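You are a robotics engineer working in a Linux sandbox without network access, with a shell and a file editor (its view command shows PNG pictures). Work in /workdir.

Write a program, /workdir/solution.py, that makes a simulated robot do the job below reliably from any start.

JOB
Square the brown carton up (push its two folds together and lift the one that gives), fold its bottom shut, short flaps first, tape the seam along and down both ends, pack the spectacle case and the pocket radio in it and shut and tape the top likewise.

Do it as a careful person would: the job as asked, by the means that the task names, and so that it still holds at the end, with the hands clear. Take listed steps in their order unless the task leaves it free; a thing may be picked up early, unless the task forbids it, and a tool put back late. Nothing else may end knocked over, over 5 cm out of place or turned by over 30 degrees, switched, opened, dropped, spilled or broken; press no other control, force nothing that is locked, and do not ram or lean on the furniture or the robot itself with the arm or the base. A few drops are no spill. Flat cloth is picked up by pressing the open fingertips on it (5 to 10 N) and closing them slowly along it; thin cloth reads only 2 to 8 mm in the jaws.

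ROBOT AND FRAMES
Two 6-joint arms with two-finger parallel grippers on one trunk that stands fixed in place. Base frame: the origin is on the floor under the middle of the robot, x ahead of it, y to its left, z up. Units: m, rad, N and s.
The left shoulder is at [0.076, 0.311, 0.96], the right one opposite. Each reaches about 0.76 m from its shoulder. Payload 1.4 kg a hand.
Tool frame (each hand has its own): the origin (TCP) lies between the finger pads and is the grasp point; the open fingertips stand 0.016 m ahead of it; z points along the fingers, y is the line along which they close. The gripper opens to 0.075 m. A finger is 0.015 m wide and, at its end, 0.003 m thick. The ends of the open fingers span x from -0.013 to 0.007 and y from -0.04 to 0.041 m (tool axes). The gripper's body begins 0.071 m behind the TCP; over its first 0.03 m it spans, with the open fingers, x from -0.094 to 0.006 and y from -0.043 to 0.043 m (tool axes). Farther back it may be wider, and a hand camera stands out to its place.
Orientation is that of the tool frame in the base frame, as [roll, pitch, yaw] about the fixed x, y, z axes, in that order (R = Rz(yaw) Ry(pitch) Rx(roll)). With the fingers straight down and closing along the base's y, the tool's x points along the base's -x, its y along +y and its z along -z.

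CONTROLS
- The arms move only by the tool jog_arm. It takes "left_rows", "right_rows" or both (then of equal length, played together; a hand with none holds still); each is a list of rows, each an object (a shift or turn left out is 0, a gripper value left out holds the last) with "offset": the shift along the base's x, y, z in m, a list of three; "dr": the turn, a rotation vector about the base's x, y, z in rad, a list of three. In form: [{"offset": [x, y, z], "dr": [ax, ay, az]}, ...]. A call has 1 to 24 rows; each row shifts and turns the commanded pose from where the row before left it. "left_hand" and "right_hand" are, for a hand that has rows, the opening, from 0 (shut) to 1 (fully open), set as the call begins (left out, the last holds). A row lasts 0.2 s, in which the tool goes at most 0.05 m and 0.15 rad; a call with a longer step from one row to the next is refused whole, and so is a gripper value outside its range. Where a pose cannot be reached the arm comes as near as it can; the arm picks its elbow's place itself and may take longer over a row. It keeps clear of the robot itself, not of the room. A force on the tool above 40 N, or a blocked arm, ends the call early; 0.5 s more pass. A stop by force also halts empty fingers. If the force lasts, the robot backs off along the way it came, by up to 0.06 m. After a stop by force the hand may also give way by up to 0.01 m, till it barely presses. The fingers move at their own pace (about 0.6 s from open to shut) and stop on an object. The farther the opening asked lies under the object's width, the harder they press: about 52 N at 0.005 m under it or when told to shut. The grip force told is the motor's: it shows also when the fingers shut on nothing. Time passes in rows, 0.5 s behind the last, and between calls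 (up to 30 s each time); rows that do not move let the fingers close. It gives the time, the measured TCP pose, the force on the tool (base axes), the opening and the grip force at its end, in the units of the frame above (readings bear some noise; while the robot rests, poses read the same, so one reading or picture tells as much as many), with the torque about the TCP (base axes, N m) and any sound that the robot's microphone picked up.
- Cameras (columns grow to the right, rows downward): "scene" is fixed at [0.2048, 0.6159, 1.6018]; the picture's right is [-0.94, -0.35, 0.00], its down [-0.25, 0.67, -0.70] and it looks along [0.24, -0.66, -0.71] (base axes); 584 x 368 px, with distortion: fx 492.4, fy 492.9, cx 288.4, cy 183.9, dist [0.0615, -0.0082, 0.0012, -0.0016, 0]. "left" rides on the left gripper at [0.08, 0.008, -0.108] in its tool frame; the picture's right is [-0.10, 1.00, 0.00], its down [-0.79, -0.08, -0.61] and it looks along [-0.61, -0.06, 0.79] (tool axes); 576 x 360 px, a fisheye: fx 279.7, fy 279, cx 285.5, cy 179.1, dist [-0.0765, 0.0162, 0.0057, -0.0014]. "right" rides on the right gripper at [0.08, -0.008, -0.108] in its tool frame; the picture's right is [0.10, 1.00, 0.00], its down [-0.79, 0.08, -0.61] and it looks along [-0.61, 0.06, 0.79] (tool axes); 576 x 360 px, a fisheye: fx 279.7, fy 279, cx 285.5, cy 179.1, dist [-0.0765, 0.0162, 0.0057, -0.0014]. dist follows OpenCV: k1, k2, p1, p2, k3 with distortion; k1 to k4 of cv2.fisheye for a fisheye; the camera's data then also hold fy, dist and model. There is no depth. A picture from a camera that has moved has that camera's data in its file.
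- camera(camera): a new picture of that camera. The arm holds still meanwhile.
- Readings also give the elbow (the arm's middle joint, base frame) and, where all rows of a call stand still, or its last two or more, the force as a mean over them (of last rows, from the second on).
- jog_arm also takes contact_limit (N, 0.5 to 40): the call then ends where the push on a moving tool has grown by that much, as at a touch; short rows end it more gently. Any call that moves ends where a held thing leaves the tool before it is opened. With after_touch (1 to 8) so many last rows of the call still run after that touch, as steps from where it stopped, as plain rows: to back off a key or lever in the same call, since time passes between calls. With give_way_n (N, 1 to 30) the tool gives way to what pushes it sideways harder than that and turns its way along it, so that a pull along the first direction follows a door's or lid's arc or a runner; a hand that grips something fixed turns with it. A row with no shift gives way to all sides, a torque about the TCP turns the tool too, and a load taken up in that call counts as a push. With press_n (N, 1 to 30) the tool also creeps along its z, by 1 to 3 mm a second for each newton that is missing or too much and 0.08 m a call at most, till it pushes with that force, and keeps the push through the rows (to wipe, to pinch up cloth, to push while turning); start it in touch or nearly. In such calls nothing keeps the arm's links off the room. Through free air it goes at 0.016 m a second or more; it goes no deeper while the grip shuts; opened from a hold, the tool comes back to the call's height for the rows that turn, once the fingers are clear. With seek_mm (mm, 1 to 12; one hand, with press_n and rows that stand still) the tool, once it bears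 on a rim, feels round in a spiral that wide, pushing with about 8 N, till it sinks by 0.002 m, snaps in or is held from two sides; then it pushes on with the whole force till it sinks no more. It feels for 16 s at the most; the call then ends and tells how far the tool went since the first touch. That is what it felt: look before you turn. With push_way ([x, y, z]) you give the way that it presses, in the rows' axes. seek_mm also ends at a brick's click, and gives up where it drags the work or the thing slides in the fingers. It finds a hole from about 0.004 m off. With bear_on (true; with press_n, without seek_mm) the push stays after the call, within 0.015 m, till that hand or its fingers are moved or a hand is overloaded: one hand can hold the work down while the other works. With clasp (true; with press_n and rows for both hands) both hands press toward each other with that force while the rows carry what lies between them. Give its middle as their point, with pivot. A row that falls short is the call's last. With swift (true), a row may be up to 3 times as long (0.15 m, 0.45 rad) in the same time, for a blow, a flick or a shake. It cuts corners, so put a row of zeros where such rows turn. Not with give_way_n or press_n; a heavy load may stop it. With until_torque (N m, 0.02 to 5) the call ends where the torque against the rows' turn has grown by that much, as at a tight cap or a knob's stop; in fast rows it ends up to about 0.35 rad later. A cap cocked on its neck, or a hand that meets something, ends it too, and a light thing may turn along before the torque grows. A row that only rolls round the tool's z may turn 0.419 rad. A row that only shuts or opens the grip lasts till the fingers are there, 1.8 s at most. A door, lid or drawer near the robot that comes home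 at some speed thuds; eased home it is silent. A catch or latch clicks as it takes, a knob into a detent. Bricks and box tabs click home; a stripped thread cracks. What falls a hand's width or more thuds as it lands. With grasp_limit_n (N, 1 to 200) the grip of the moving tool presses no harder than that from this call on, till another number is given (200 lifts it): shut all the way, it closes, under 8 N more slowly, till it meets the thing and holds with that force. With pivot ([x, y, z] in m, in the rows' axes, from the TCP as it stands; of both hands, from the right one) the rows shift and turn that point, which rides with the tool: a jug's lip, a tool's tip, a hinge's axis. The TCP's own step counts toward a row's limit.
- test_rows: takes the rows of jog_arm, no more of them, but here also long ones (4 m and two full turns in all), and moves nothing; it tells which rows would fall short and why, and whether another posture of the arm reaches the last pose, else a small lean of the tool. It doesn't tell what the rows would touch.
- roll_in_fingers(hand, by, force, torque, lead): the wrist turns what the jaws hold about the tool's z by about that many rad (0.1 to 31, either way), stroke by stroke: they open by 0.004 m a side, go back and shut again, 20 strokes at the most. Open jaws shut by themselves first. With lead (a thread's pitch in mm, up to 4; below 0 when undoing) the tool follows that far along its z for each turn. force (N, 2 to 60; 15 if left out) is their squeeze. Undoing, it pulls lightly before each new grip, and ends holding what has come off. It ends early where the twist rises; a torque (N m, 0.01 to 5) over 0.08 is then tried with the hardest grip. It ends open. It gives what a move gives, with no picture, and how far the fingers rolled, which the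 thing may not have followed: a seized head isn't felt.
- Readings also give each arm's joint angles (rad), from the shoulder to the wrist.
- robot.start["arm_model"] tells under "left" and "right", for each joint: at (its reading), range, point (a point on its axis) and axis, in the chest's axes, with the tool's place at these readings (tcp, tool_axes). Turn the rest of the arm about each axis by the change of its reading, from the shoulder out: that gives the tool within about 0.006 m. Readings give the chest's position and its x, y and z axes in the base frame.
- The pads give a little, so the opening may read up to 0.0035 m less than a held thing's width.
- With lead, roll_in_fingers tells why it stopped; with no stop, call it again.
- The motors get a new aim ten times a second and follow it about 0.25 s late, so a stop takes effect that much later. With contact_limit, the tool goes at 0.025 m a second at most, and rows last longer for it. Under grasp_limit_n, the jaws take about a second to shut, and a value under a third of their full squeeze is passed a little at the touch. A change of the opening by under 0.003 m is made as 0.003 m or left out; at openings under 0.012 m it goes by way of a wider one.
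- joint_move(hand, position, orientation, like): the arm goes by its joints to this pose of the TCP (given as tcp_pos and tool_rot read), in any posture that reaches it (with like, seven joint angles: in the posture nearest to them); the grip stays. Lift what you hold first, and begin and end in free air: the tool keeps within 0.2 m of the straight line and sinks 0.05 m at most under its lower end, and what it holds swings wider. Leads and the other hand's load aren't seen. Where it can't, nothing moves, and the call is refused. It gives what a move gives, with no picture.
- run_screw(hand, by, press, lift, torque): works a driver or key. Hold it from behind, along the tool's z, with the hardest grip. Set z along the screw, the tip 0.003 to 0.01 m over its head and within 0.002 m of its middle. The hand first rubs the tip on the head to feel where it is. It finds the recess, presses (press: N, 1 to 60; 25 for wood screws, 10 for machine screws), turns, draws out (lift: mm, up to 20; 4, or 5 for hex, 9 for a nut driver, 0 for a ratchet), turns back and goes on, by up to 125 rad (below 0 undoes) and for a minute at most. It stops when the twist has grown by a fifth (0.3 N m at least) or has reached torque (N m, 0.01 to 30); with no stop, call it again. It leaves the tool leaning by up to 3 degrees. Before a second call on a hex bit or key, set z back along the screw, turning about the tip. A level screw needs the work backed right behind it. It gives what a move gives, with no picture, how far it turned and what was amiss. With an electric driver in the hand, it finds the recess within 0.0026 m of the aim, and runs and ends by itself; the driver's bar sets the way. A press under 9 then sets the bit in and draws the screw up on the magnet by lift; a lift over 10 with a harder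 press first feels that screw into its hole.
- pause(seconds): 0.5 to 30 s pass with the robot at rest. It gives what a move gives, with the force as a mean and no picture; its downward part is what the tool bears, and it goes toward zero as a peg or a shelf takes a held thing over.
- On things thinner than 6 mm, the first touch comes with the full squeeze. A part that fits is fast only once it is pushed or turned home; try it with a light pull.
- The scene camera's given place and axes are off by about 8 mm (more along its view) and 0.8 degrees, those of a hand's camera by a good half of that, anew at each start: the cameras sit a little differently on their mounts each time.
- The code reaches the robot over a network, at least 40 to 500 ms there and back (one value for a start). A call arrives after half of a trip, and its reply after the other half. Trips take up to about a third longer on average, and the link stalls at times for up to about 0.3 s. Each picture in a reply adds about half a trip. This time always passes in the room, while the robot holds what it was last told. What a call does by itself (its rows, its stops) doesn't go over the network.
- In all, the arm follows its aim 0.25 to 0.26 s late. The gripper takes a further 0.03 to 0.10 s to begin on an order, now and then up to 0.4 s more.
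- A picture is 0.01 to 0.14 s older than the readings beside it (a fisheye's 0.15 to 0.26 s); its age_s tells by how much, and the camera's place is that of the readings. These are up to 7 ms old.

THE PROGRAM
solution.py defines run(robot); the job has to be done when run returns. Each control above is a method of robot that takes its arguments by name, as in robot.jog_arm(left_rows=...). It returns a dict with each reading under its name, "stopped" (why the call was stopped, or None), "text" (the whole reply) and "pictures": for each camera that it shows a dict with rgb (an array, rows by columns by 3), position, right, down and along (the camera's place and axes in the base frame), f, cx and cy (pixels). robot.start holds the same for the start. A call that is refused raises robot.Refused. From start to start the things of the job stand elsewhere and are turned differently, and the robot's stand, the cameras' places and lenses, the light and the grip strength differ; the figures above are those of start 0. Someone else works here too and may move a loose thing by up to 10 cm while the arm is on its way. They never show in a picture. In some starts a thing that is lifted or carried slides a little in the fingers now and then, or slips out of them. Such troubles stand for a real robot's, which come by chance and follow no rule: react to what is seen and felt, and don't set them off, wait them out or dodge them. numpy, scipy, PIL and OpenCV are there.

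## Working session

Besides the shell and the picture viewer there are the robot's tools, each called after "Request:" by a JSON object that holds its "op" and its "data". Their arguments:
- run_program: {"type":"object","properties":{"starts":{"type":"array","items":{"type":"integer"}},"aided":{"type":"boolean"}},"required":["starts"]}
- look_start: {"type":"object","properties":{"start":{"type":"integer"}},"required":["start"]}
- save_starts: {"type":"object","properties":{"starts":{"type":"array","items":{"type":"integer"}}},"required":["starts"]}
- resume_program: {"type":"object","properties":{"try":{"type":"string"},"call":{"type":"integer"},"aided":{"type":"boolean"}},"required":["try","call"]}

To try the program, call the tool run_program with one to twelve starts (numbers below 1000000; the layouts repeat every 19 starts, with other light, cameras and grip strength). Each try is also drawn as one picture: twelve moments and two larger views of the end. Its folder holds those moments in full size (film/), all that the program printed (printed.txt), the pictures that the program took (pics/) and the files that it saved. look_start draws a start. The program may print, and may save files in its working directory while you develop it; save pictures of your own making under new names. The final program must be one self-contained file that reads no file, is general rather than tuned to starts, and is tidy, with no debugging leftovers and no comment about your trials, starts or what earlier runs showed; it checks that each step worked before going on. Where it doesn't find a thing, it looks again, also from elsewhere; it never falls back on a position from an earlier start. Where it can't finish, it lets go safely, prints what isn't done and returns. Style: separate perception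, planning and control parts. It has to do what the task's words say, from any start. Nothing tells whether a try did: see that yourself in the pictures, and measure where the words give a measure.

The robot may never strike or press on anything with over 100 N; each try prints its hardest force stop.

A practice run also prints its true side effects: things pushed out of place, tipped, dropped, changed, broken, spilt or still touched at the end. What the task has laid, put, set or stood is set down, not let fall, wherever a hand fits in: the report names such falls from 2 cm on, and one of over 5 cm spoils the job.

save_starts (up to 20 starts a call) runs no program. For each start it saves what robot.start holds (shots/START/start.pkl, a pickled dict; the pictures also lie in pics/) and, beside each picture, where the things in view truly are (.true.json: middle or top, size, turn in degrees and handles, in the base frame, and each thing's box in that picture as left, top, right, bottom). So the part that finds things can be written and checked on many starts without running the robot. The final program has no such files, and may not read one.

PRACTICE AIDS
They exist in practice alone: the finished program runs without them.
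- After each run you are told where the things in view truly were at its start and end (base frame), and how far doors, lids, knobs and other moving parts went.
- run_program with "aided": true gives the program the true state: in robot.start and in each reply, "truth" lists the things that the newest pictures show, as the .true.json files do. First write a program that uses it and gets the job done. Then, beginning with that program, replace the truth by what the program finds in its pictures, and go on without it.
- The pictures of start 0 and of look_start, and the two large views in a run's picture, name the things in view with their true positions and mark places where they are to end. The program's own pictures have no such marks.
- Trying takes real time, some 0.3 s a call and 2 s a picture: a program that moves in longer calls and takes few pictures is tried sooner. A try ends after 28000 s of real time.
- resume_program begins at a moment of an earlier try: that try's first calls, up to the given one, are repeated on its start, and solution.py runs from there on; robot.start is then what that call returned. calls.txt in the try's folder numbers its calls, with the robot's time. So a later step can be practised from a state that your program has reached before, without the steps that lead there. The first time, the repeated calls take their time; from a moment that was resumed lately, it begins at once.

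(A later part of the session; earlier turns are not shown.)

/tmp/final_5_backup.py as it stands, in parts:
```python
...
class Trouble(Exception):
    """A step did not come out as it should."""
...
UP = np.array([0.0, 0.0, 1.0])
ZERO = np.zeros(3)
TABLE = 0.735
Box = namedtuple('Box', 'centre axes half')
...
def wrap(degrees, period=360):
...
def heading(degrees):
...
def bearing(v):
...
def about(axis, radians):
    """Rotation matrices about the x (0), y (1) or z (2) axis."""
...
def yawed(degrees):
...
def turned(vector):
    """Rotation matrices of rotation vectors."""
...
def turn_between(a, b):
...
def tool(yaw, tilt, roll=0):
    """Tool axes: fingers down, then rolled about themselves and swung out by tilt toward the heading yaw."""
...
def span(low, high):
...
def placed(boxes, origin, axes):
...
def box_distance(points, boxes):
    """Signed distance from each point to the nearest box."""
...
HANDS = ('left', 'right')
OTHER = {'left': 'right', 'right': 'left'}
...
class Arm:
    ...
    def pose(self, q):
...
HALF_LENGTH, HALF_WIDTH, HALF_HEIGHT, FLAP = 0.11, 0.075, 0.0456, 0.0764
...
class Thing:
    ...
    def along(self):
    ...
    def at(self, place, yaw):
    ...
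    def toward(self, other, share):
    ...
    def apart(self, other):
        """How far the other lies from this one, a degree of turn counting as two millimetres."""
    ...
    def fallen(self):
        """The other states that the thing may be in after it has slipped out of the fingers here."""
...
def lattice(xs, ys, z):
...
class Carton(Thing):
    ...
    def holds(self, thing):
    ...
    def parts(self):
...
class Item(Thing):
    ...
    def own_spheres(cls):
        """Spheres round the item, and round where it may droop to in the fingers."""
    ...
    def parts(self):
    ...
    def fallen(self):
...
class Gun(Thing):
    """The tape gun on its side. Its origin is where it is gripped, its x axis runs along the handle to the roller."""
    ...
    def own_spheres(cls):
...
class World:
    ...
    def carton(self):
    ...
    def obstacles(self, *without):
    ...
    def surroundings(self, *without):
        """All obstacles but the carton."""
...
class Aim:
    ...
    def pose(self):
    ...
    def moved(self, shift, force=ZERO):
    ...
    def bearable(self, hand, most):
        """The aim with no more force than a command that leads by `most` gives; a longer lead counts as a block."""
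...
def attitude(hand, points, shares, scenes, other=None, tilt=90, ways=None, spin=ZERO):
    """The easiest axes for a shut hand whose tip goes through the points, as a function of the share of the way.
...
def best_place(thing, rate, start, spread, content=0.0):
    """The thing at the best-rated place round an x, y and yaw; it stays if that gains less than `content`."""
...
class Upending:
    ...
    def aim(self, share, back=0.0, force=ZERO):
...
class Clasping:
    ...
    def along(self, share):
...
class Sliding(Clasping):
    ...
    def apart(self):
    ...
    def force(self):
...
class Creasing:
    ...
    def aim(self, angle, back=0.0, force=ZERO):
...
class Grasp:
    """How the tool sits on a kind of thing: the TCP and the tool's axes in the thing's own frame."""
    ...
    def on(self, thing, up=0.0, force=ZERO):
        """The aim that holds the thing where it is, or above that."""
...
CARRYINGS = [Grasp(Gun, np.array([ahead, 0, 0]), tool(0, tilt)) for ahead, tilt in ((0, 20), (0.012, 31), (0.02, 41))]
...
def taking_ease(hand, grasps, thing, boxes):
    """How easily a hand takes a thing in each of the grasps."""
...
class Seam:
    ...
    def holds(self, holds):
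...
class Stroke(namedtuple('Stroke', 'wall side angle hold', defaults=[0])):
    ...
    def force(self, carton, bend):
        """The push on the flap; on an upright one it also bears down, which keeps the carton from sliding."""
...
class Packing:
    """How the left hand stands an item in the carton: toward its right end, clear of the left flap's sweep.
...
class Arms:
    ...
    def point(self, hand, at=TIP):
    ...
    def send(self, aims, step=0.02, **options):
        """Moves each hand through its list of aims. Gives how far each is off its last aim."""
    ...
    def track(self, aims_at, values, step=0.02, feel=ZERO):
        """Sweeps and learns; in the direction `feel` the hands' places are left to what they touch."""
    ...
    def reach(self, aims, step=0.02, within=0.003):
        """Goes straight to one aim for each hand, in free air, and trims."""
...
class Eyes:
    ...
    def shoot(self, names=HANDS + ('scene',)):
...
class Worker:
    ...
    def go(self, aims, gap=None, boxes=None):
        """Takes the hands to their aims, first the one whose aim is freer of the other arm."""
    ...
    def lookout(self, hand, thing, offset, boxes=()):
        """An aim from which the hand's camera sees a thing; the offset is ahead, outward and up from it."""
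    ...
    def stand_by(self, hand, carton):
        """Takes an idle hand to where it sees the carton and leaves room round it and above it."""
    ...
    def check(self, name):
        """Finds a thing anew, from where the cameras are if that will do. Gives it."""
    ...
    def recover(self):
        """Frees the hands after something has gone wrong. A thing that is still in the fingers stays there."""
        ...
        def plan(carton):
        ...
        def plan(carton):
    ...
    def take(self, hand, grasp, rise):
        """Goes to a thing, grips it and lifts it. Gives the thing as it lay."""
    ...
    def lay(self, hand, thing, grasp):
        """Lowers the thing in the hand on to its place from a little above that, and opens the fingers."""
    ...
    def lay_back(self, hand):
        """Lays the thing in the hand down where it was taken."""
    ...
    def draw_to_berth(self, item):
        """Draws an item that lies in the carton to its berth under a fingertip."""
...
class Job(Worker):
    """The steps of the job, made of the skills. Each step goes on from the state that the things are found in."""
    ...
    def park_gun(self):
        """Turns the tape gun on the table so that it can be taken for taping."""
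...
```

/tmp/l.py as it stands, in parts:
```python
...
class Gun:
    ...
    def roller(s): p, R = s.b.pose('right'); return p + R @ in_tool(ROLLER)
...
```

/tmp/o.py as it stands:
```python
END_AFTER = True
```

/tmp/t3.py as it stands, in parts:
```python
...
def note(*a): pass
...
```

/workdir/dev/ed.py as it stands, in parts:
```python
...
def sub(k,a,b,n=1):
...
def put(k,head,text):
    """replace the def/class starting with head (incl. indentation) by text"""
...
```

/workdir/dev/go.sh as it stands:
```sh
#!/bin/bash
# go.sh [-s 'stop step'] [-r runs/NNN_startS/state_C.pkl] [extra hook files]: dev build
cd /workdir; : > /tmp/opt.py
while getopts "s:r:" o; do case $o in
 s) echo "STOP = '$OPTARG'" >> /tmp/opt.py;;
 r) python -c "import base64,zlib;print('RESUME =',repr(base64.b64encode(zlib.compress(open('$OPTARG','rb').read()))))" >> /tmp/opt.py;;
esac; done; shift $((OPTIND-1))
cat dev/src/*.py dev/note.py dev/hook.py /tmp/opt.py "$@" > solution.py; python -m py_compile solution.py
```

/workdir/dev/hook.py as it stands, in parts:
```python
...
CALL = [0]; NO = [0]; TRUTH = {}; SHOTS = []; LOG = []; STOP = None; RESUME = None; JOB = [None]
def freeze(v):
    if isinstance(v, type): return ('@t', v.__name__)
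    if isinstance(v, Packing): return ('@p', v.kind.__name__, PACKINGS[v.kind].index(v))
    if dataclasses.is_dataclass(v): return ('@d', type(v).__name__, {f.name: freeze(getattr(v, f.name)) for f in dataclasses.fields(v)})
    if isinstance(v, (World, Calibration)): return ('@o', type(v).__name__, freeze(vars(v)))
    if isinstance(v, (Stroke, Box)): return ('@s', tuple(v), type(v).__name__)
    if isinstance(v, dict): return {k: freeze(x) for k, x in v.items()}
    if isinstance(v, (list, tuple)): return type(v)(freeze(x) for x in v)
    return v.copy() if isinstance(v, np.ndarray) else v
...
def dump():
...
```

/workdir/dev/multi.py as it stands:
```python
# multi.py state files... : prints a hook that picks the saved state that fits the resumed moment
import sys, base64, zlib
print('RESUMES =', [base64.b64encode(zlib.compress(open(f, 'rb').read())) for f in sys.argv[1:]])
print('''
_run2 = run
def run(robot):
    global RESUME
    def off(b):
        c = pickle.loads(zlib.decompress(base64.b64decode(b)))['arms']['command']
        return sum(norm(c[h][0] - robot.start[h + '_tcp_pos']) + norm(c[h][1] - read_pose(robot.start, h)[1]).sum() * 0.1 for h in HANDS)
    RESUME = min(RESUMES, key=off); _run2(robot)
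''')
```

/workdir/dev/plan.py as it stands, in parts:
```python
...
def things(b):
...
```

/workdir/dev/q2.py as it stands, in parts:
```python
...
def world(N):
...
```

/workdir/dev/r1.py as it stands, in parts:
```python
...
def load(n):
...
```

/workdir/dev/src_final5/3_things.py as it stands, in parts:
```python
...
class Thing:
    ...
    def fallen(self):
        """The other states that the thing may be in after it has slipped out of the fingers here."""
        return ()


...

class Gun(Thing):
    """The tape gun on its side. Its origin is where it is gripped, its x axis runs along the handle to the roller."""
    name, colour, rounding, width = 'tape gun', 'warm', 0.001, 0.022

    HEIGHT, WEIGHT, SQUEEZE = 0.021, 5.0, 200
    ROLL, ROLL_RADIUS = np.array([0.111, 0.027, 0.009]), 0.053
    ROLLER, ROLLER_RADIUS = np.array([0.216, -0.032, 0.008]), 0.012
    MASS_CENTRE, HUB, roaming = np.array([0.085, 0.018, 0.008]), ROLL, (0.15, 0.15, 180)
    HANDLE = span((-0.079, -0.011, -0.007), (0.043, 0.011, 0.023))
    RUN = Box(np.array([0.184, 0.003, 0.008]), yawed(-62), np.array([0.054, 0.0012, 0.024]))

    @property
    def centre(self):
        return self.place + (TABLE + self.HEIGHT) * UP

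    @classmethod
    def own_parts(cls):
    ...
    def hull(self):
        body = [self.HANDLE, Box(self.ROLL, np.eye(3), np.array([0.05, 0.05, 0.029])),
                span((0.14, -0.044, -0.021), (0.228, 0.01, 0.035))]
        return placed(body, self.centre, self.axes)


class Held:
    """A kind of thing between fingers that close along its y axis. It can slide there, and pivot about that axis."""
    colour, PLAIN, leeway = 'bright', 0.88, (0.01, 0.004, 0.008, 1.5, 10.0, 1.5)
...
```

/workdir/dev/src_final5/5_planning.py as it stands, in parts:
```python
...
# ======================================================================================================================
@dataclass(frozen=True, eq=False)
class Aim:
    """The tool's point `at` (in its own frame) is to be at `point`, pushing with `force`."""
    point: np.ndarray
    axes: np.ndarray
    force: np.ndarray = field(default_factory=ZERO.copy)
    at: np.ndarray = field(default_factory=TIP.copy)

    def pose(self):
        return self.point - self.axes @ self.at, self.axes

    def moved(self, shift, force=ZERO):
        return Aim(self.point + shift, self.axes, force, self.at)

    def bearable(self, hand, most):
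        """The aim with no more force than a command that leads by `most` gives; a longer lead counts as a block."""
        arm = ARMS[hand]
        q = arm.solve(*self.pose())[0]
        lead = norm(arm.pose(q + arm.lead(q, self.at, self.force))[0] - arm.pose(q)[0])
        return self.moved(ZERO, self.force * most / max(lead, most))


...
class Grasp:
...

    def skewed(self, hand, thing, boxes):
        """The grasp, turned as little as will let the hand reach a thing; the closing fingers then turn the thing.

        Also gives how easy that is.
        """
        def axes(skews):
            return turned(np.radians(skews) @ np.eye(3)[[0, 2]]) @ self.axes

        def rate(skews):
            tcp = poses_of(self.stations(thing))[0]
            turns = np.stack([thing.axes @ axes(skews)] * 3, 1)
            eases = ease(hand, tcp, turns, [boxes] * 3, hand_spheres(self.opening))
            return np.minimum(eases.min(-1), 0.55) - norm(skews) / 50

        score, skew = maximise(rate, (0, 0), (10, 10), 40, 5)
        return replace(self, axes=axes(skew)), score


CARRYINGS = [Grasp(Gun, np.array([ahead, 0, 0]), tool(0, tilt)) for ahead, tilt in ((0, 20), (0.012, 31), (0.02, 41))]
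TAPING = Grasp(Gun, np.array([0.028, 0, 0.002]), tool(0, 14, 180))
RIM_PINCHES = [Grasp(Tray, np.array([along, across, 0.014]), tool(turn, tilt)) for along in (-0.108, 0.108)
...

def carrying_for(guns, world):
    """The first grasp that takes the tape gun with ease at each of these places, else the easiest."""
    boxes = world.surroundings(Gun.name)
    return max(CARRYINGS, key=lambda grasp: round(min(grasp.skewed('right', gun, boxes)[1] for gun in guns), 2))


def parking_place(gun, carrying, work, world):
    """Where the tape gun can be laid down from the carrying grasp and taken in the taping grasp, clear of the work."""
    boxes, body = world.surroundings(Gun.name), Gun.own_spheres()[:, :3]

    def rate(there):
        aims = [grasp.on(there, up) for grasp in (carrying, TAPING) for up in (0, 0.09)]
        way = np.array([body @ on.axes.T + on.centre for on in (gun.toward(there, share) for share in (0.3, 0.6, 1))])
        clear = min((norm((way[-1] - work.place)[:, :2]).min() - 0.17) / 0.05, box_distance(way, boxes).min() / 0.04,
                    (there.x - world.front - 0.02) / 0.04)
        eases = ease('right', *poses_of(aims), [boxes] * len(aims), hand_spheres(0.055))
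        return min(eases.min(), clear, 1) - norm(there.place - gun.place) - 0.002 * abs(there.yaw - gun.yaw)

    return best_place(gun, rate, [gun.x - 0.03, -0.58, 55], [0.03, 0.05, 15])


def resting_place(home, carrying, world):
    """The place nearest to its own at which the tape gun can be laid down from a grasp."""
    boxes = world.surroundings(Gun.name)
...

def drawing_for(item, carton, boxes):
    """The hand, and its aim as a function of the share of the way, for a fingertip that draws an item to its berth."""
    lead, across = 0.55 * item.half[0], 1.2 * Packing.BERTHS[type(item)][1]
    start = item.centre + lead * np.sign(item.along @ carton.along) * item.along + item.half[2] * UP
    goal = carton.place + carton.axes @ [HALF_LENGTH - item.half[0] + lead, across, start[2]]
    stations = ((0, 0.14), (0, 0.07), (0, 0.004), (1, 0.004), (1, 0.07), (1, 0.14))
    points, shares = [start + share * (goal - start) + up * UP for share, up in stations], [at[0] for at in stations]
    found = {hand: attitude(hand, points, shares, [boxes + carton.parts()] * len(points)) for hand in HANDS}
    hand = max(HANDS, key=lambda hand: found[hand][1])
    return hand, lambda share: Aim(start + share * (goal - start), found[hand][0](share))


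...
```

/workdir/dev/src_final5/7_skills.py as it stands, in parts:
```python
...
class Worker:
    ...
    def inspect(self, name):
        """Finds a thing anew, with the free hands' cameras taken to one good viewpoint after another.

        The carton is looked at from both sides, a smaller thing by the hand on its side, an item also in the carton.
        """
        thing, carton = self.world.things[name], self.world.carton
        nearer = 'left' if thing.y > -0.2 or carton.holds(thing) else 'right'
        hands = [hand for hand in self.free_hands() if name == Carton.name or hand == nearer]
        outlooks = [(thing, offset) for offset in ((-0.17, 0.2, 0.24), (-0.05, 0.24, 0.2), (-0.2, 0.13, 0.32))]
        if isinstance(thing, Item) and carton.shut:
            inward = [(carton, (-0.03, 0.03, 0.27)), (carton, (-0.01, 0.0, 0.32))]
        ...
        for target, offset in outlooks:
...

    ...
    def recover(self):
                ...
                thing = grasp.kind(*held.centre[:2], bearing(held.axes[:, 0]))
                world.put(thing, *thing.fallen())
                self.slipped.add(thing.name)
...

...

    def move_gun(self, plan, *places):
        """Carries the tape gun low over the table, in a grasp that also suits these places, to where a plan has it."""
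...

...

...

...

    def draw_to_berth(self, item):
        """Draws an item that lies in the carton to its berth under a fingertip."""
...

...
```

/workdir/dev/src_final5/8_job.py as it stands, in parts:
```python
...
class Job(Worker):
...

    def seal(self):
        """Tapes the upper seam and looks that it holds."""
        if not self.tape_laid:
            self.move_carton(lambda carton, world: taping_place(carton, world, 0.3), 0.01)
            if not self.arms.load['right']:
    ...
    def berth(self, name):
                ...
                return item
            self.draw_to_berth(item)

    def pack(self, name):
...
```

```bash
cd /workdir/dev; cat > /tmp/e.py <<'E'
from ed import *
sub(3, '''        """The other states that the thing may be in after it has slipped out of the fingers here."""
        return ()
''', '''        """The other states that the thing may be in if it has fallen over here."""
        return ()

    def dropped(self):
        """The other states that the thing may be in after it has slipped out of the fingers above here."""
        return self.fallen()
''')
sub(3, '''                span((0.14, -0.044, -0.021), (0.228, 0.01, 0.035))]
        return placed(body, self.centre, self.axes)
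''', '''                span((0.14, -0.044, -0.021), (0.228, 0.01, 0.035))]
        return placed(body, self.centre, self.axes)

    def dropped(self):
        return [self.at(self.place + shift, self.yaw) for shift in lattice((0.15, -0.12), (-0.2, 0.08), 0)]
''')
sub(5, '''    def skewed(self, hand, thing, boxes):''', '''    def unwound(self, thing):
        """The thing with its yaw counted from the middle of the right wrist's range."""
        middle = bearing(self.axes[:, 1]) % 360 - 110
        return thing.at(thing.place, middle + wrap(thing.yaw - middle))

    def skewed(self, hand, thing, boxes):''')
sub(5, '''TAPING = Grasp(''', '''REVERSED_CARRYINGS = [Grasp(Gun, np.array([ahead, 0, 0]), tool(0, tilt, 180))
                      for ahead, tilt in ((0.015, 12), (0, 0), (-0.018, -15))]
TAPING = Grasp(''')
put(5, 'def carrying_for', '''
def carrying_for(guns, world):
    """The first grasp that takes the tape gun with ease at each of these places, else the easiest; and how easily."""
    boxes, found = world.surroundings(Gun.name), []
    for grasps in (CARRYINGS, REVERSED_CARRYINGS):
        found += [(grasp, round(min(grasp.skewed('right', gun, boxes)[1] for gun in guns), 2)) for grasp in grasps]
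        best = max(found, key=lambda pair: pair[1])
        if best[1] > FEASIBLE:
            break
    return best


def reaching_place(gun, world):
    """The nearest place, clear of the other things, at which the tape gun can be taken as it is turned."""
    boxes, body = world.obstacles(Gun.name), Gun.own_spheres()[:, :3]

    def rate(there):
        way = np.array([body @ on.axes.T + on.centre for on in (gun.toward(there, share) for share in (0.6, 0.8, 1))])
        clear = min(box_distance(way, boxes).min() / 0.06, (there.x - world.front - 0.02) / 0.04, (there.y + 0.7) / 0.05)
        return min(taking_ease('right', CARRYINGS + REVERSED_CARRYINGS, there, boxes).max(), clear, 1) - there.apart(gun)

    return best_place(gun, rate, [0.48, -0.52, gun.yaw], [0.04, 0.05, 0])
''')
put(5, 'def drawing_for', '''
def drawing(hands, start, goal, scenes):
    """The best hand, and its aim as a function of the share of the way, for a fingertip that draws a thing along.

    The scenes are the boxes round it at the start and at the goal.
    """
    shares, ups = (0, 0, 0, 1, 1, 1), (0.14, 0.07, 0.004, 0.004, 0.07, 0.14)
    points = [start + share * (goal - start) + up * UP for share, up in zip(shares, ups)]
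    found = {hand: attitude(hand, points, shares, [scenes[share] for share in shares]) for hand in hands}
    hand = max(hands, key=lambda hand: found[hand][1])
    return hand, lambda share: Aim(start + share * (goal - start), found[hand][0](share))


def drawing_to_berth(item, carton, boxes):
    lead, across = 0.55 * item.half[0], 1.2 * Packing.BERTHS[type(item)][1]
    start = item.centre + lead * np.sign(item.along @ carton.along) * item.along + item.half[2] * UP
    goal = carton.place + carton.axes @ [HALF_LENGTH - item.half[0] + lead, across, start[2]]
    return drawing(HANDS, start, goal, [boxes + carton.parts()] * 2)


def drawing_gun(gun, target, boxes):
    start, goal = (there.centre + there.axes @ Gun.CROWN for there in (gun, target))
    return drawing(['right'], start, goal, [boxes + there.parts() for there in (gun, target)])
''')
sub(5, '''class Aim:''', '''class Aim:''')
sub(5, '''@dataclass(frozen=True, eq=False)
class Aim:''', '''FEASIBLE = 0.15


@dataclass(frozen=True, eq=False)
class Aim:''')
sub(3, '''    HANDLE = span(''', '''    CROWN = np.array([0.092, 0.023, 0.035])
    HANDLE = span(''')
sub(7, "world.put(thing, *thing.fallen())", "world.put(thing, *thing.dropped())")
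sub(7, '''        nearer = 'left' if thing.y > -0.2 or carton.holds(thing) else 'right'
''', '''        nearer = 'left' if name != Gun.name and (thing.y > -0.2 or carton.holds(thing)) else 'right'
''')
put(7, '    def draw_to_berth', '''
    def draw(self, hand, aim, force):
        """Draws a thing along under a fingertip that bears on it with a force."""
        self.stand_by(OTHER[hand], self.world.carton)
        self.go({hand: aim(0).moved(0.14 * UP)}, 0.0)
        for up in (0.14, 0.07, 0.012):
            self.arms.reach({hand: aim(0).moved(up * UP)}, within=0.005)
        for share in (0, 0.25, 0.5, 0.75, 1, 1):
            bearing_on = aim(share).moved(ZERO, -force * UP).bearable(hand, 0.09)
            self.arms.track(lambda _: {hand: bearing_on}, range(2), 0.008, UP)
            note('draw', share, self.arms.point(hand) - bearing_on.point, bearing_on.force[2], bearing_on.axes[:, 2])
        self.arms.send({hand: [aim(1).moved(up * UP) for up in (0, 0.02, 0.14)]})
''')
sub(8, '''            self.draw_to_berth(item)
''', '''            self.draw(*drawing_to_berth(item, self.world.carton, self.world.surroundings(name)), 4)
            self.world.put(item, *item.fallen())
''')
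put(7, '    def move_gun', '''
    def gun_in_reach(self):
        """Finds the tape gun, and draws it nearer if no grasp takes it where it lies. Gives it."""
        for _ in range(3):
            gun = self.check(Gun.name)
            if carrying_for([gun], self.world)[1] > FEASIBLE:
                return gun
            target = reaching_place(gun, self.world)
            self.draw(*drawing_gun(gun, target, self.world.obstacles(Gun.name)), 7)
            self.world.put(target, gun, gun.toward(target, 0.5))
        raise Trouble('the tape gun stays out of reach')

    def move_gun(self, plan, *places):
        """Carries the tape gun low over the table, in a grasp that also suits these places, to where a plan has it."""
        if self.arms.load['right']:
            self.lay_back('right')
        carrying = carrying_for([self.gun_in_reach(), *places], self.world)[0]
        gun = carrying.unwound(self.take('right', carrying, 0.03))
        target, start = carrying.unwound(plan(gun, carrying)), self.arms.aim['right']
        skew = turn_between(carrying.on(gun).axes, start.axes)

        def aims_at(share):
            tcp, axes = carrying.on(gun.toward(target, share), 0.03).pose()
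            return {'right': Aim(tcp, turned(skew * (1 - share)) @ axes, at=ZERO)}

        self.arms.track(aims_at, np.linspace(0, 1, 9))
        self.lay('right', target, carrying)
        if self.check(Gun.name).apart(target) > 0.03:
            raise Trouble('the tape gun does not lie where it should')
''')
sub(8, '''    def seal(self):
        """Tapes the upper seam and looks that it holds."""
        if not self.tape_laid:
''', '''    def retrieve_gun(self):
        """Finds the tape gun if it has fallen, and lays it ready anew if it cannot be taken for taping."""
        gun = self.check(Gun.name) if self.world.otherwise[Gun.name] else self.world.things[Gun.name]
        if TAPING.skewed('right', gun, self.world.obstacles(Gun.name))[1] < FEASIBLE:
            self.park_gun()

    def seal(self):
        """Tapes the upper seam and looks that it holds."""
        if not self.tape_laid:
            if not self.arms.load['right']:
                self.retrieve_gun()
''')
E
PYTHONPATH=. python /tmp/e.py; cd ..; echo "QUIET.discard('look'); QUIET.discard('place'); MOST = 4" > /tmp/o.py; dev/go.sh -s turning /tmp/multi.py /tmp/o.py
```

```text
(no output)
```

Request:
{"op": "resume_program", "data": {"try": "140_start1065", "call": 258, "aided": true}}

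```text
start 1065: the program ran to its end; ended at 681 s after 105 calls; force stops 0; side effects: found tray was pushed out of place; picture: runs/146_start1065/film.png
truly, at the start (base frame, m): brown carton middle [0.514, -0.186, 0.737], turned -93.0 degrees; spectacle case middle [0.569, 0.103, 0.757], turned -68.0 degrees; brown carton inside top [0.475, -0.184, 0.813], turned -93.0 degrees; pocket radio middle [0.597, 0.026, 0.77], turned 18.0 degrees; brown carton back bottom flap middle [0.423, -0.331, 0.746], turned to 0.0 degrees (shut 90.0, open 0.0); brown carton front bottom flap middle [0.431, -0.181, 0.737], turned to 0.0 degrees (shut 90.0, open 0.0); brown carton left bottom flap middle [0.436, -0.146, 0.743], turned to 0.0 degrees (shut 90.0, open 0.0); brown carton back wall middle [0.506, -0.335, 0.746], turned to 178.0 degrees (shut 90.0, open 0.0); brown carton left wall middle [0.516, -0.151, 0.743], turned to 2.0 degrees (shut 90.0, open 0.0); brown carton back top flap middle [0.59, -0.34, 0.746], turned to 0.0 degrees (shut 90.0, open 0.0); brown carton front top flap middle [0.598, -0.19, 0.737], turned to 0.0 degrees (shut 90.0, open 0.0); brown carton left top flap middle [0.596, -0.155, 0.743], turned to 0.0 degrees (shut 90.0, open 0.0)
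truly, at the end (base frame, m): brown carton middle [0.577, -0.079, 0.856], turned 4.0 degrees; spectacle case middle [0.575, 0.212, 0.757], turned -84.0 degrees; pocket radio middle [0.58, 0.131, 0.77], turned 2.0 degrees; brown carton back bottom flap middle [0.575, 0.044, 0.926], turned to 52.1 degrees (shut 90.0, open 0.0); brown carton left wall middle [0.463, -0.01, 0.856], turned to 87.4 degrees (shut 90.0, open 0.0); brown carton left bottom flap middle [0.501, -0.009, 0.895], turned to 94.8 degrees (shut 90.0, open 0.0); brown carton back wall middle [0.572, 0.074, 0.856], turned to 92.6 degrees (shut 90.0, open 0.0); brown carton left top flap middle [0.463, -0.01, 0.776], turned to -0.1 degrees (shut 90.0, open 0.0); brown carton front bottom flap middle [0.575, -0.049, 0.925], turned to 52.1 degrees (shut 90.0, open 0.0); brown carton back top flap middle [0.572, 0.074, 0.773], turned to 1.1 degrees (shut 90.0, open 0.0); brown carton right bottom flap middle [0.648, 0.004, 0.894], turned to 95.5 degrees (shut 90.0, open 0.0); lost property tray middle [0.578, 0.18, 0.742], turned -87.0 degrees; brown carton front top flap middle [0.577, -0.083, 0.773], turned to -6.5 degrees (shut 90.0, open 0.0)
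truly, parts that move: brown carton back bottom flap turns from 90 (shut) to 0 (open) degrees: 0 at the start, -9.1 to 90.3 on the way, 52.1 at the end; brown carton front bottom flap turns from 90 (shut) to 0 (open) degrees: 0 at the start, -2.1 to 90.4 on the way, 52.1 at the end; brown carton left bottom flap turns from 90 (shut) to 0 (open) degrees: 0 at the start, 0 to 157.4 on the way, 94.8 at the end; brown carton back wall turns from 90 (shut) to 0 (open) degrees: 178 at the start, 45 to 178 on the way, 92.6 at the end; brown carton left wall turns from 90 (shut) to 0 (open) degrees: 2 at the start, 2 to 135 on the way, 87.4 at the end; brown carton back top flap turns from 90 (shut) to 0 (open) degrees: 0 at the start, -0.9 to 3.6 on the way, 1.1 at the end; brown carton front top flap turns from 90 (shut) to 0 (open) degrees: 0 at the start, -21.7 to 4.7 on the way, -6.5 at the end; brown carton left top flap turns from 90 (shut) to 0 (open) degrees: 0 at the start, -1.6 to 4.6 on the way, -0.1 at the end
#258 taping the b place taping_place 0.647 (0.479 -0.104 -36) 0.637
  #264 look ok 0.76/5.5 0.76/5.5 tape(0.454 -0.603 39.8) ERR 7 -6 z0.764 y0.8 t0 
  #272 STOP stopped in row 12 (right hand): the held thing left the tool; the commanded pose is now the measured one []
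  #272 heard thud
#272 TROUBLE ['seal', 'tape', 'sight_gun', 'go', 'travel', 'follow_', 'jog', 'move']
Trouble: stopped in row 12 (right hand): the held thing left the tool; the commanded pose is now the measured one.
  #280 look ok 0.74/4.9 0.74/4.9 C(0.475 -0.100 -35.5 up c87.6 [96, 85, 53, 52]) ERR 7 -0 z0.856 y-0.5 t90 c=87 b:95/96/53/52 t:1/-0/-/1
  #284 look ok 0.16/50.4,0.60/11.0,0.06/50.6,0.22/10.0,0.64/10.7 0.88/5.8,0.39/8.4,0.89/5.8,0.39/8.4,0.18/6.4 tape(0.350 -0.112 -334.1) ERR -325 350 z0.784 y-32.1 t90 
  #288 look ok 0.87/5.9 tape(0.350 -0.112 -334.1) ERR -325 350 z0.784 y-32.1 t90 
  #294 look NO 0.63/5.5 0.63/5.5 tape(0.350 -0.112 -334.1) 
  #299 look ok 0.56/5.5 0.56/5.5 tape(0.366 -0.092 -335.8) 
  #305 look NO 0.37/12.5 0.27/7.6 tape(0.366 -0.092 -335.8) 
#312 TROUBLE ['seal', 'retrieve_gun', 'park_gun', 'move_gun', 'take', 'pick_up']
Trouble: the tape gun is not in the fingers as it should be.
  #319 look ok 0.27/7.4 0.83/5.3 C(0.585 -0.003 3.0 up c88.8 [96, 85, 52, 51]) ERR 11 -0 z0.856 y-1.0 t90 c=87 b:95/96/52/52 t:-0/1/-6/1
  #323 look NO 0.08/6.6 0.47/8.0 tape(0.366 -0.092 -335.8) 
  #328 look NO 0.10/21.4 0.49/8.0 tape(0.366 -0.092 -335.8) 
  #333 look NO 0.07/19.5 0.16/10.2 tape(0.366 -0.092 -335.8) ERR -308 370 z0.784 y-33.8 t90 
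  #338 look NO 0.03/9.2 0.67/17.1 tape(0.366 -0.092 -335.8) 
#338 TROUBLE ['seal', 'retrieve_gun', 'park_gun', 'move_gun', 'gun_in_reach', 'check', 'inspect']
Trouble: the tape gun is not to be seen as it should be.
  #344 look ok 0.81/5.1 C(0.586 -0.004 3.9 up c88.5 [96, 85, 53, 51]) ERR 12 -1 z0.856 y-0.1 t90 c=87 b:95/96/52/52 t:-0/-/-6/1
  #348 look NO 0.05/8.1 0.21/14.9 tape(0.366 -0.092 -335.8) 
  #353 look NO 0.03/32.0 0.53/7.9 tape(0.366 -0.092 -335.8) 
  #358 look NO 0.04/29.7 0.17/9.1 tape(0.366 -0.092 -335.8) ERR -308 370 z0.784 y-33.8 t90 
  #363 look NO 0.07/8.3 0.23/9.6 tape(0.366 -0.092 -335.8) 
#363 TROUBLE ['seal', 'retrieve_gun', 'park_gun', 'move_gun', 'gun_in_reach', 'check', 'inspect']
end #363 t=679 cpu=21
```

```bash
cd /workdir/dev; cat > /tmp/e.py <<'E'
from ed import *
sub(3, '''

    def dropped(self):
        """The other states that the thing may be in after it has slipped out of the fingers above here."""
        return self.fallen()
''', '\n')
sub(7, "world.put(thing, *thing.dropped())", "world.put(thing, *thing.fallen())")
put(3, 'class Gun(Thing)', '''
class Posture(namedtuple('Posture', 'lean rise height')):
    """How the tape gun rests: turned about its handle, its nose raised, its origin so high above the table."""

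    @property
    def axes(self):
        return about(1, -np.radians(self.rise)) @ about(0, np.radians(self.lean))


FLAT, FLIPPED, ON_EDGE = Posture(0, 0, 0.021), Posture(180, 4, 0.03), Posture(-90, 21, 0.039)


@dataclass(frozen=True)
class Gun(Thing):
    """The tape gun. Its origin is where it is gripped, its x axis runs along the handle to the roller."""
    posture: Posture = FLAT

    name, colour, rounding, width = 'tape gun', 'warm', 0.001, 0.022

    WEIGHT, SQUEEZE = 5.0, 200
    ROLL, ROLL_RADIUS = np.array([0.111, 0.027, 0.009]), 0.053
    ROLLER, ROLLER_RADIUS = np.array([0.216, -0.032, 0.008]), 0.012
    MASS_CENTRE, roaming = np.array([0.085, 0.018, 0.008]), (0.15, 0.15, 180)
    CROWN = np.array([0.092, 0.023, 0.035])
    HANDLE = span((-0.079, -0.011, -0.007), (0.043, 0.011, 0.023))
    RUN = Box(np.array([0.184, 0.003, 0.008]), yawed(-62), np.array([0.054, 0.0012, 0.024]))

    @property
    def centre(self):
        return self.place + (TABLE + self.posture.height) * UP

    @property
    def axes(self):
        return yawed(self.yaw) @ self.posture.axes

    @property
    def HUB(self):
        return self.posture.axes @ self.ROLL

    @classmethod
    def own_parts(cls):
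        """The handle, the tape's run to the roller, and the roll as a twelve-sided prism."""
        half = np.array([cls.ROLL_RADIUS * 0.983, cls.ROLL_RADIUS * 0.263 + 0.002, 0.026])
        return [cls.HANDLE, cls.RUN] + [Box(cls.ROLL, yawed(a), half) for a in range(0, 180, 30)]

    @classmethod
    def own_spheres(cls):
        spheres = [(x, 0, z, 0.014) for x in (-0.068, -0.035, 0, 0.035) for z in (-0.004, 0.02)]
        spheres += [(*(cls.ROLL + 0.028 * heading(a)), 0.031) for a in range(0, 360, 60)]
        nose = ((0.216, -0.032), (0.193, -0.012), (0.17, -0.002))
        return np.array(spheres + [(x, y, z, 0.013) for x, y in nose for z in (-0.009, 0.025)])

    def parts(self):
        return placed(self.own_parts(), self.centre, self.axes)

    def probes(self):
        top, circle = self.ROLL + 0.026 * UP, np.array([heading(a) for a in range(0, 360, 30)])
        red = lattice(np.linspace(-0.072, 0.036, 8), (-0.005, 0.005), 0.018)
        red, brown = np.vstack([red, top + 0.022 * circle]), top + 0.044 * circle
        return [(points @ self.posture.axes.T + self.centre[2] * UP, colour)
                for points, colour in ((red, 'red'), (brown, 'brown'))]

    def hull(self):
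        body = [self.HANDLE, Box(self.ROLL, np.eye(3), np.array([0.05, 0.05, 0.029])),
                span((0.14, -0.044, -0.021), (0.228, 0.01, 0.035))]
        return placed(body, self.centre, self.axes)
''')
E
PYTHONPATH=. python /tmp/e.py; grep -n "Gun.HEIGHT\|\.HEIGHT" src/*.py; sed -i 's/isinstance(v, (Stroke, Box))/isinstance(v, (Stroke, Box, Posture))/' hook.py; cd ..
cat > dev/h_gsee.py <<'E'
# test aid: after a drop, pictures of the fallen gun from several viewpoints, with the truth
def see(self):
    self.recover(); guess = self.world.things[Gun.name]; t = None
    for k, (shift, offset) in enumerate((((0, -0.12), (-0.2, 0.13, 0.32)), ((0.1, -0.2), (-0.2, 0.13, 0.32)), (None, (-0.17, 0.2, 0.24)), (None, (-0.2, 0.13, 0.32)), (None, (-0.2, 0.0, 0.24)))):
        target = guess.at(guess.place + [*shift, 0], guess.yaw) if shift else guess.at(t['centre'], t['yaw']) if t else guess
        self.go({'right': self.lookout('right', target, offset)}); views = self.eyes.shoot(); t = TRUTH.get('red tape gun', t)
        LOG.append(dict(name='seek', call=CALL[0], views=[v.raw for v in views], world=freeze(self.world), cal=freeze(self.calibration), truth=dict(TRUTH), by=['', '', ''])); dump()
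    print(t); raise KeyboardInterrupt
_seal = Job.seal
def seal_(self):
    try: _seal(self)
    except Trouble: see(self)
Job.seal = seal_
E
echo "SHARE = 0.9" > /tmp/o.py; dev/go.sh /tmp/multi.py dev/h_gdrop.py dev/h_gsee.py /tmp/o.py
```

```text
(no output)
```

Request:
{"op": "resume_program", "data": {"try": "128_start1034", "call": 236, "aided": true}}

```text
start 1034: the program ran to its end; ended at 540 s after 193 calls; force stops 0; side effects: none; picture: runs/147_start1034/film.png
truly, at the start (base frame, m): brown carton middle [0.479, 0.015, 0.737], turned -93.0 degrees; spectacle case middle [0.58, 0.296, 0.757], turned -105.0 degrees; brown carton inside top [0.44, 0.017, 0.813], turned -93.0 degrees; pocket radio middle [0.556, 0.218, 0.77], turned -19.0 degrees; red tape gun middle [0.519, -0.489, 0.764], turned -15.0 degrees; brown carton right bottom flap middle [0.391, -0.166, 0.739], turned to -0.0 degrees (shut 90.0, open 0.0); brown carton back bottom flap middle [0.389, -0.131, 0.746], turned to 0.0 degrees (shut 90.0, open 0.0); brown carton right wall middle [0.471, -0.17, 0.739], turned to 2.0 degrees (shut 90.0, open 0.0); brown carton back wall middle [0.473, -0.135, 0.746], turned to 178.0 degrees (shut 90.0, open 0.0); brown carton back top flap middle [0.556, -0.138, 0.746], turned to 0.0 degrees (shut 90.0, open 0.0)
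truly, at the end (base frame, m): brown carton middle [0.423, -0.171, 0.856], turned -30.0 degrees; spectacle case middle [0.58, 0.296, 0.757], turned -105.0 degrees; brown carton inside top [0.461, -0.104, 0.896], turned -30.0 degrees; pocket radio middle [0.556, 0.218, 0.77], turned -19.0 degrees; brown carton back bottom flap middle [0.49, -0.067, 0.926], turned to 51.7 degrees (shut 90.0, open 0.0); brown carton front bottom flap middle [0.438, -0.145, 0.926], turned to 52.1 degrees (shut 90.0, open 0.0); brown carton left bottom flap middle [0.399, -0.07, 0.894], turned to 96.9 degrees (shut 90.0, open 0.0); brown carton right bottom flap middle [0.529, -0.141, 0.895], turned to 94.4 degrees (shut 90.0, open 0.0); brown carton back wall middle [0.505, -0.041, 0.856], turned to 92.6 degrees (shut 90.0, open 0.0); brown carton left wall middle [0.367, -0.05, 0.856], turned to 87.4 degrees (shut 90.0, open 0.0); brown carton right wall middle [0.561, -0.161, 0.856], turned to 87.4 degrees (shut 90.0, open 0.0); brown carton back top flap middle [0.505, -0.041, 0.773], turned to 0.7 degrees (shut 90.0, open 0.0); brown carton left top flap middle [0.367, -0.05, 0.777], turned to 0.0 degrees (shut 90.0, open 0.0); brown carton front top flap middle [0.423, -0.17, 0.773], turned to 0.8 degrees (shut 90.0, open 0.0); brown carton right top flap middle [0.561, -0.161, 0.777], turned to -0.0 degrees (shut 90.0, open 0.0); red tape gun middle [0.705, -0.296, 0.822], turned 88.0 degrees
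truly, parts that move: brown carton right bottom flap turns from 90 (shut) to 0 (open) degrees: -0 at the start, -0 to 94.4 on the way, 94.4 at the end; brown carton back bottom flap turns from 90 (shut) to 0 (open) degrees: 0 at the start, 0 to 51.7 on the way, 51.7 at the end; brown carton right wall turns from 90 (shut) to 0 (open) degrees: 2 at the start, 2 to 87.4 on the way, 87.4 at the end; brown carton back wall turns from 90 (shut) to 0 (open) degrees: 178 at the start, 92.6 to 178 on the way, 92.6 at the end; brown carton back top flap turns from 90 (shut) to 0 (open) degrees: 0 at the start, 0 to 0.7 on the way, 0.7 at the end; brown carton front bottom flap turns from 90 (shut) to 0 (open) degrees: 52.1 at the start, 52.1 to 52.1 on the way, 52.1 at the end; brown carton left bottom flap turns from 90 (shut) to 0 (open) degrees: 96.9 at the start, 96.9 to 96.9 on the way, 96.9 at the end; brown carton left wall turns from 90 (shut) to 0 (open) degrees: 87.4 at the start, 87.4 to 87.4 on the way, 87.4 at the end
#236 taping the b DROP share 0.90 of 34 at [ 0.64 -0.23  1.18] x [ 0.01 -0.01 -1.  ] z [-0.62 -0.78  0.  ]
  #250 heard thud
#259 TROUBLE ['seal_', 'see']
AttributeError: 'Job' object has no attribute 'calibration'.
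  #270 look NO 0.17/6.5 0.38/9.4 tape(0.635 -0.228 -14.8) ERR -85 143 z0.822 y77.2 t90 
  #275 look NO 0.09/6.6 0.12/8.7 tape(0.635 -0.228 -14.8) ERR -85 143 z0.822 y77.2 t90 
  #280 look NO 0.17/6.6 0.05/8.4 tape(0.635 -0.228 -14.8) ERR -85 143 z0.822 y77.2 t90 
  #285 look NO 0.08/7.1 0.38/8.7 tape(0.635 -0.228 -14.8) ERR -85 143 z0.822 y77.2 t90 
#293 TROUBLE ['seal_', 'see']
AttributeError: 'Job' object has no attribute 'calibration'.
  #304 look NO 0.16/6.4 0.33/9.1 tape(0.635 -0.228 -14.8) ERR -85 143 z0.822 y77.2 t90 
  #309 look NO 0.10/6.9 0.32/8.6 tape(0.635 -0.228 -14.8) ERR -85 143 z0.822 y77.2 t90 
#327 TROUBLE ['seal_', 'see']
AttributeError: 'Job' object has no attribute 'calibration'.
#361 TROUBLE ['seal_', 'see']
AttributeError: 'Job' object has no attribute 'calibration'.
#395 TROUBLE ['seal_', 'see']
AttributeError: 'Job' object has no attribute 'calibration'.
#429 TROUBLE ['seal_', 'see']
end #429 t=540 cpu=24
```

Request:
{"op": "resume_program", "data": {"try": "140_start1065", "call": 258, "aided": true}}

```text
start 1065: the program ran to its end; ended at 783 s after 157 calls; force stops 0; side effects: found tray was pushed out of place; picture: runs/148_start1065/film.png
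truly, at the start (base frame, m): brown carton middle [0.514, -0.186, 0.737], turned -93.0 degrees; spectacle case middle [0.569, 0.103, 0.757], turned -68.0 degrees; brown carton inside top [0.475, -0.184, 0.813], turned -93.0 degrees; pocket radio middle [0.597, 0.026, 0.77], turned 18.0 degrees; brown carton back bottom flap middle [0.423, -0.331, 0.746], turned to 0.0 degrees (shut 90.0, open 0.0); brown carton front bottom flap middle [0.431, -0.181, 0.737], turned to 0.0 degrees (shut 90.0, open 0.0); brown carton left bottom flap middle [0.436, -0.146, 0.743], turned to 0.0 degrees (shut 90.0, open 0.0); brown carton back wall middle [0.506, -0.335, 0.746], turned to 178.0 degrees (shut 90.0, open 0.0); brown carton left wall middle [0.516, -0.151, 0.743], turned to 2.0 degrees (shut 90.0, open 0.0); brown carton back top flap middle [0.59, -0.34, 0.746], turned to 0.0 degrees (shut 90.0, open 0.0); brown carton front top flap middle [0.598, -0.19, 0.737], turned to 0.0 degrees (shut 90.0, open 0.0); brown carton left top flap middle [0.596, -0.155, 0.743], turned to 0.0 degrees (shut 90.0, open 0.0)
truly, at the end (base frame, m): brown carton middle [0.421, -0.161, 0.856], turned -35.0 degrees; spectacle case middle [0.577, 0.205, 0.757], turned -83.0 degrees; pocket radio middle [0.583, 0.123, 0.77], turned 2.0 degrees; brown carton left bottom flap middle [0.407, -0.059, 0.895], turned to 95.3 degrees (shut 90.0, open 0.0); brown carton left wall middle [0.377, -0.035, 0.856], turned to 87.4 degrees (shut 90.0, open 0.0); red tape gun middle [0.698, -0.333, 0.764], turned 74.0 degrees; brown carton back bottom flap middle [0.497, -0.063, 0.925], turned to 52.5 degrees (shut 90.0, open 0.0); brown carton back wall middle [0.515, -0.039, 0.856], turned to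 92.6 degrees (shut 90.0, open 0.0); brown carton front bottom flap middle [0.439, -0.136, 0.925], turned to 52.6 degrees (shut 90.0, open 0.0); brown carton left top flap middle [0.377, -0.036, 0.777], turned to 1.3 degrees (shut 90.0, open 0.0); lost property tray middle [0.582, 0.165, 0.742], turned -85.0 degrees; brown carton back top flap middle [0.515, -0.039, 0.773], turned to 0.6 degrees (shut 90.0, open 0.0); brown carton right bottom flap middle [0.53, -0.141, 0.894], turned to 96.0 degrees (shut 90.0, open 0.0); brown carton right top flap middle [0.56, -0.164, 0.777], turned to -0.0 degrees (shut 90.0, open 0.0); carton leaflet middle [0.901, -0.236, 0.868], turned -85.0 degrees
truly, parts that move: brown carton back bottom flap turns from 90 (shut) to 0 (open) degrees: 0 at the start, 0 to 52.5 on the way, 52.5 at the end; brown carton front bottom flap turns from 90 (shut) to 0 (open) degrees: 0 at the start, 0 to 52.6 on the way, 52.6 at the end; brown carton left bottom flap turns from 90 (shut) to 0 (open) degrees: 0 at the start, 0 to 95.3 on the way, 95.3 at the end; brown carton back wall turns from 90 (shut) to 0 (open) degrees: 178 at the start, 92.6 to 178 on the way, 92.6 at the end; brown carton left wall turns from 90 (shut) to 0 (open) degrees: 2 at the start, 2 to 87.4 on the way, 87.4 at the end; brown carton back top flap turns from 90 (shut) to 0 (open) degrees: 0 at the start, 0 to 0.6 on the way, 0.6 at the end; brown carton front top flap turns from 90 (shut) to 0 (open) degrees: 0 at the start, 0 to 0.4 on the way, 0.4 at the end; brown carton left top flap turns from 90 (shut) to 0 (open) degrees: 0 at the start, 0 to 1.3 on the way, 1.3 at the end
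#258 taping the b DROP share 0.90 of 37 at [ 0.65 -0.27  1.14] x [-0.11  0.04 -0.99] z [-0.75 -0.66  0.06]
  #273 heard thud
#282 TROUBLE ['seal_', 'see']
AttributeError: 'Job' object has no attribute 'calibration'.
  #295 look NO 0.08/24.2 0.63/6.0 tape(0.651 -0.265 65.7) ERR -145 110 z0.764 y-38.3 t0 
#310 TROUBLE ['seal_', 'see']
AttributeError: 'Job' object has no attribute 'calibration'.
  #327 STOP stopped in row 14 (right hand): the arm was blocked (hand on something outside); the commanded pose is now the measured one []
#337 TROUBLE ['seal_', 'see']
AttributeError: 'Job' object has no attribute 'calibration'.
  #353 STOP stopped in row 14 (right hand): the arm was blocked (hand on something outside); the commanded pose is now the measured one []
#363 TROUBLE ['seal_', 'see']
AttributeError: 'Job' object has no attribute 'calibration'.
  #379 STOP stopped in row 14 (right hand): the arm was blocked (hand on something outside); the commanded pose is now the measured one []
#389 TROUBLE ['seal_', 'see']
AttributeError: 'Job' object has no attribute 'calibration'.
draw 0 [-1 -2 2] -6.51 (0.842 0.192 -0.504)
  #406 STOP stopped in row 13 (right hand): the arm was blocked (hand on something outside); the commanded pose is now the measured one []
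#415 TROUBLE ['seal_', 'see']
end #415 t=780 cpu=26
```

Request:
{"op": "resume_program", "data": {"try": "131_start1044", "call": 230, "aided": true}}

```text
start 1044: the program ran to its end; ended at 1405 s after 527 calls; force stops 0; side effects: none; picture: runs/149_start1044/film.png
truly, at the start (base frame, m): brown carton middle [0.462, -0.156, 0.737], turned -77.0 degrees; spectacle case middle [0.451, 0.243, 0.757], turned -69.0 degrees; brown carton inside top [0.424, -0.165, 0.813], turned -77.0 degrees; pocket radio middle [0.477, 0.166, 0.77], turned 17.0 degrees; brown carton front bottom flap middle [0.381, -0.175, 0.737], turned to 0.0 degrees (shut 90.0, open 0.0); brown carton left bottom flap middle [0.377, -0.14, 0.743], turned to 0.0 degrees (shut 90.0, open 0.0); brown carton back bottom flap middle [0.413, -0.321, 0.746], turned to 0.0 degrees (shut 90.0, open 0.0); brown carton left wall middle [0.455, -0.122, 0.743], turned to 2.0 degrees (shut 90.0, open 0.0); brown carton back wall middle [0.495, -0.303, 0.746], turned to 178.0 degrees (shut 90.0, open 0.0); brown carton left top flap middle [0.533, -0.105, 0.743], turned to 0.0 degrees (shut 90.0, open 0.0); brown carton front top flap middle [0.544, -0.138, 0.737], turned to 0.0 degrees (shut 90.0, open 0.0); brown carton back top flap middle [0.577, -0.284, 0.746], turned to 0.0 degrees (shut 90.0, open 0.0); lost property tray middle [0.464, 0.205, 0.742], turned -71.0 degrees
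truly, at the end (base frame, m): brown carton middle [0.562, -0.014, 0.782], turned -37.0 degrees; red tape gun middle [0.509, -0.586, 0.764], turned 25.0 degrees; brown carton back top flap middle [0.492, -0.106, 0.828], turned to 90.3 degrees (shut 90.0, open 0.0); brown carton front top flap middle [0.539, -0.044, 0.828], turned to 90.2 degrees (shut 90.0, open 0.0); brown carton left top flap middle [0.456, -0.031, 0.818], turned to 98.7 degrees (shut 90.0, open 0.0); brown carton left wall middle [0.426, -0.008, 0.782], turned to 90.2 degrees (shut 90.0, open 0.0); brown carton back wall middle [0.47, -0.136, 0.782], turned to 89.8 degrees (shut 90.0, open 0.0); brown carton back bottom flap middle [0.492, -0.106, 0.737], turned to 90.0 degrees (shut 90.0, open 0.0); lost property tray middle [0.467, 0.206, 0.742], turned -72.0 degrees
truly, parts that move: brown carton front bottom flap turns from 90 (shut) to 0 (open) degrees: 0 at the start, 0 to 90.4 on the way, 90 at the end; brown carton left bottom flap turns from 90 (shut) to 0 (open) degrees: 0 at the start, 0 to 94 on the way, 89.7 at the end; brown carton back bottom flap turns from 90 (shut) to 0 (open) degrees: 0 at the start, 0 to 90.3 on the way, 90 at the end; brown carton left wall turns from 90 (shut) to 0 (open) degrees: 2 at the start, 2 to 90.2 on the way, 90.2 at the end; brown carton back wall turns from 90 (shut) to 0 (open) degrees: 178 at the start, 89.8 to 178 on the way, 89.8 at the end; brown carton left top flap turns from 90 (shut) to 0 (open) degrees: 0 at the start, 0 to 163.1 on the way, 98.7 at the end; brown carton front top flap turns from 90 (shut) to 0 (open) degrees: 0 at the start, -7.9 to 90.2 on the way, 90.2 at the end; brown carton back top flap turns from 90 (shut) to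 0 (open) degrees: 0 at the start, -0.5 to 90.3 on the way, 90.3 at the end
#230 taping the b DROP share 0.90 of 38 at [ 0.65 -0.25  1.12] x [-0.13 -0.01 -0.99] z [-0.68 -0.73  0.1 ]
#254 TROUBLE ['seal_', 'see']
AttributeError: 'Job' object has no attribute 'calibration'.
draw 0 [-3 1 -2] -6.66 (0.836 0.116 -0.536)
draw 0.25 [8 7 -1] -7 (0.82 0.111 -0.561)
draw 0.5 [3 2 -1] -7 (0.804 0.106 -0.586)
draw 0.75 [0 1 0] -7 (0.786 0.102 -0.61)
draw 1 [-46 12 -45] -7 (0.768 0.0973 -0.633)
draw 1 [-21 6 -32] -7 (0.768 0.0973 -0.633)
load 0.744 [-8 0 5] (1.01 -0.972 -0.159)
taped TTTTTTTTTTT
#384 turning the  #456 packing the  #489 packing the  #520 folding the  #653 taping the t load 0.715 [-16 -3 1] (0.764 -1.01 -0.477)
taped TTTTTTTTTTT
#729 putting the  #755 putting the  #755 taking the h The carton is packed and taped.
end #757 t=1405 cpu=85
```

```bash
cd /workdir; sed -i 's/cal=freeze(self.calibration), truth=dict(TRUTH), by=\[.., .., ..\]/cal=freeze(self.arms.calibration), truth=dict(TRUTH), by=["", "", ""]/' dev/h_gsee.py; grep -c arms.calibration dev/h_gsee.py; echo "SHARE = 0.82; MOST = 1" > /tmp/o.py; dev/go.sh -s turning /tmp/multi.py dev/h_gdrop.py dev/h_gsee.py /tmp/o.py
```

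```text
1
```

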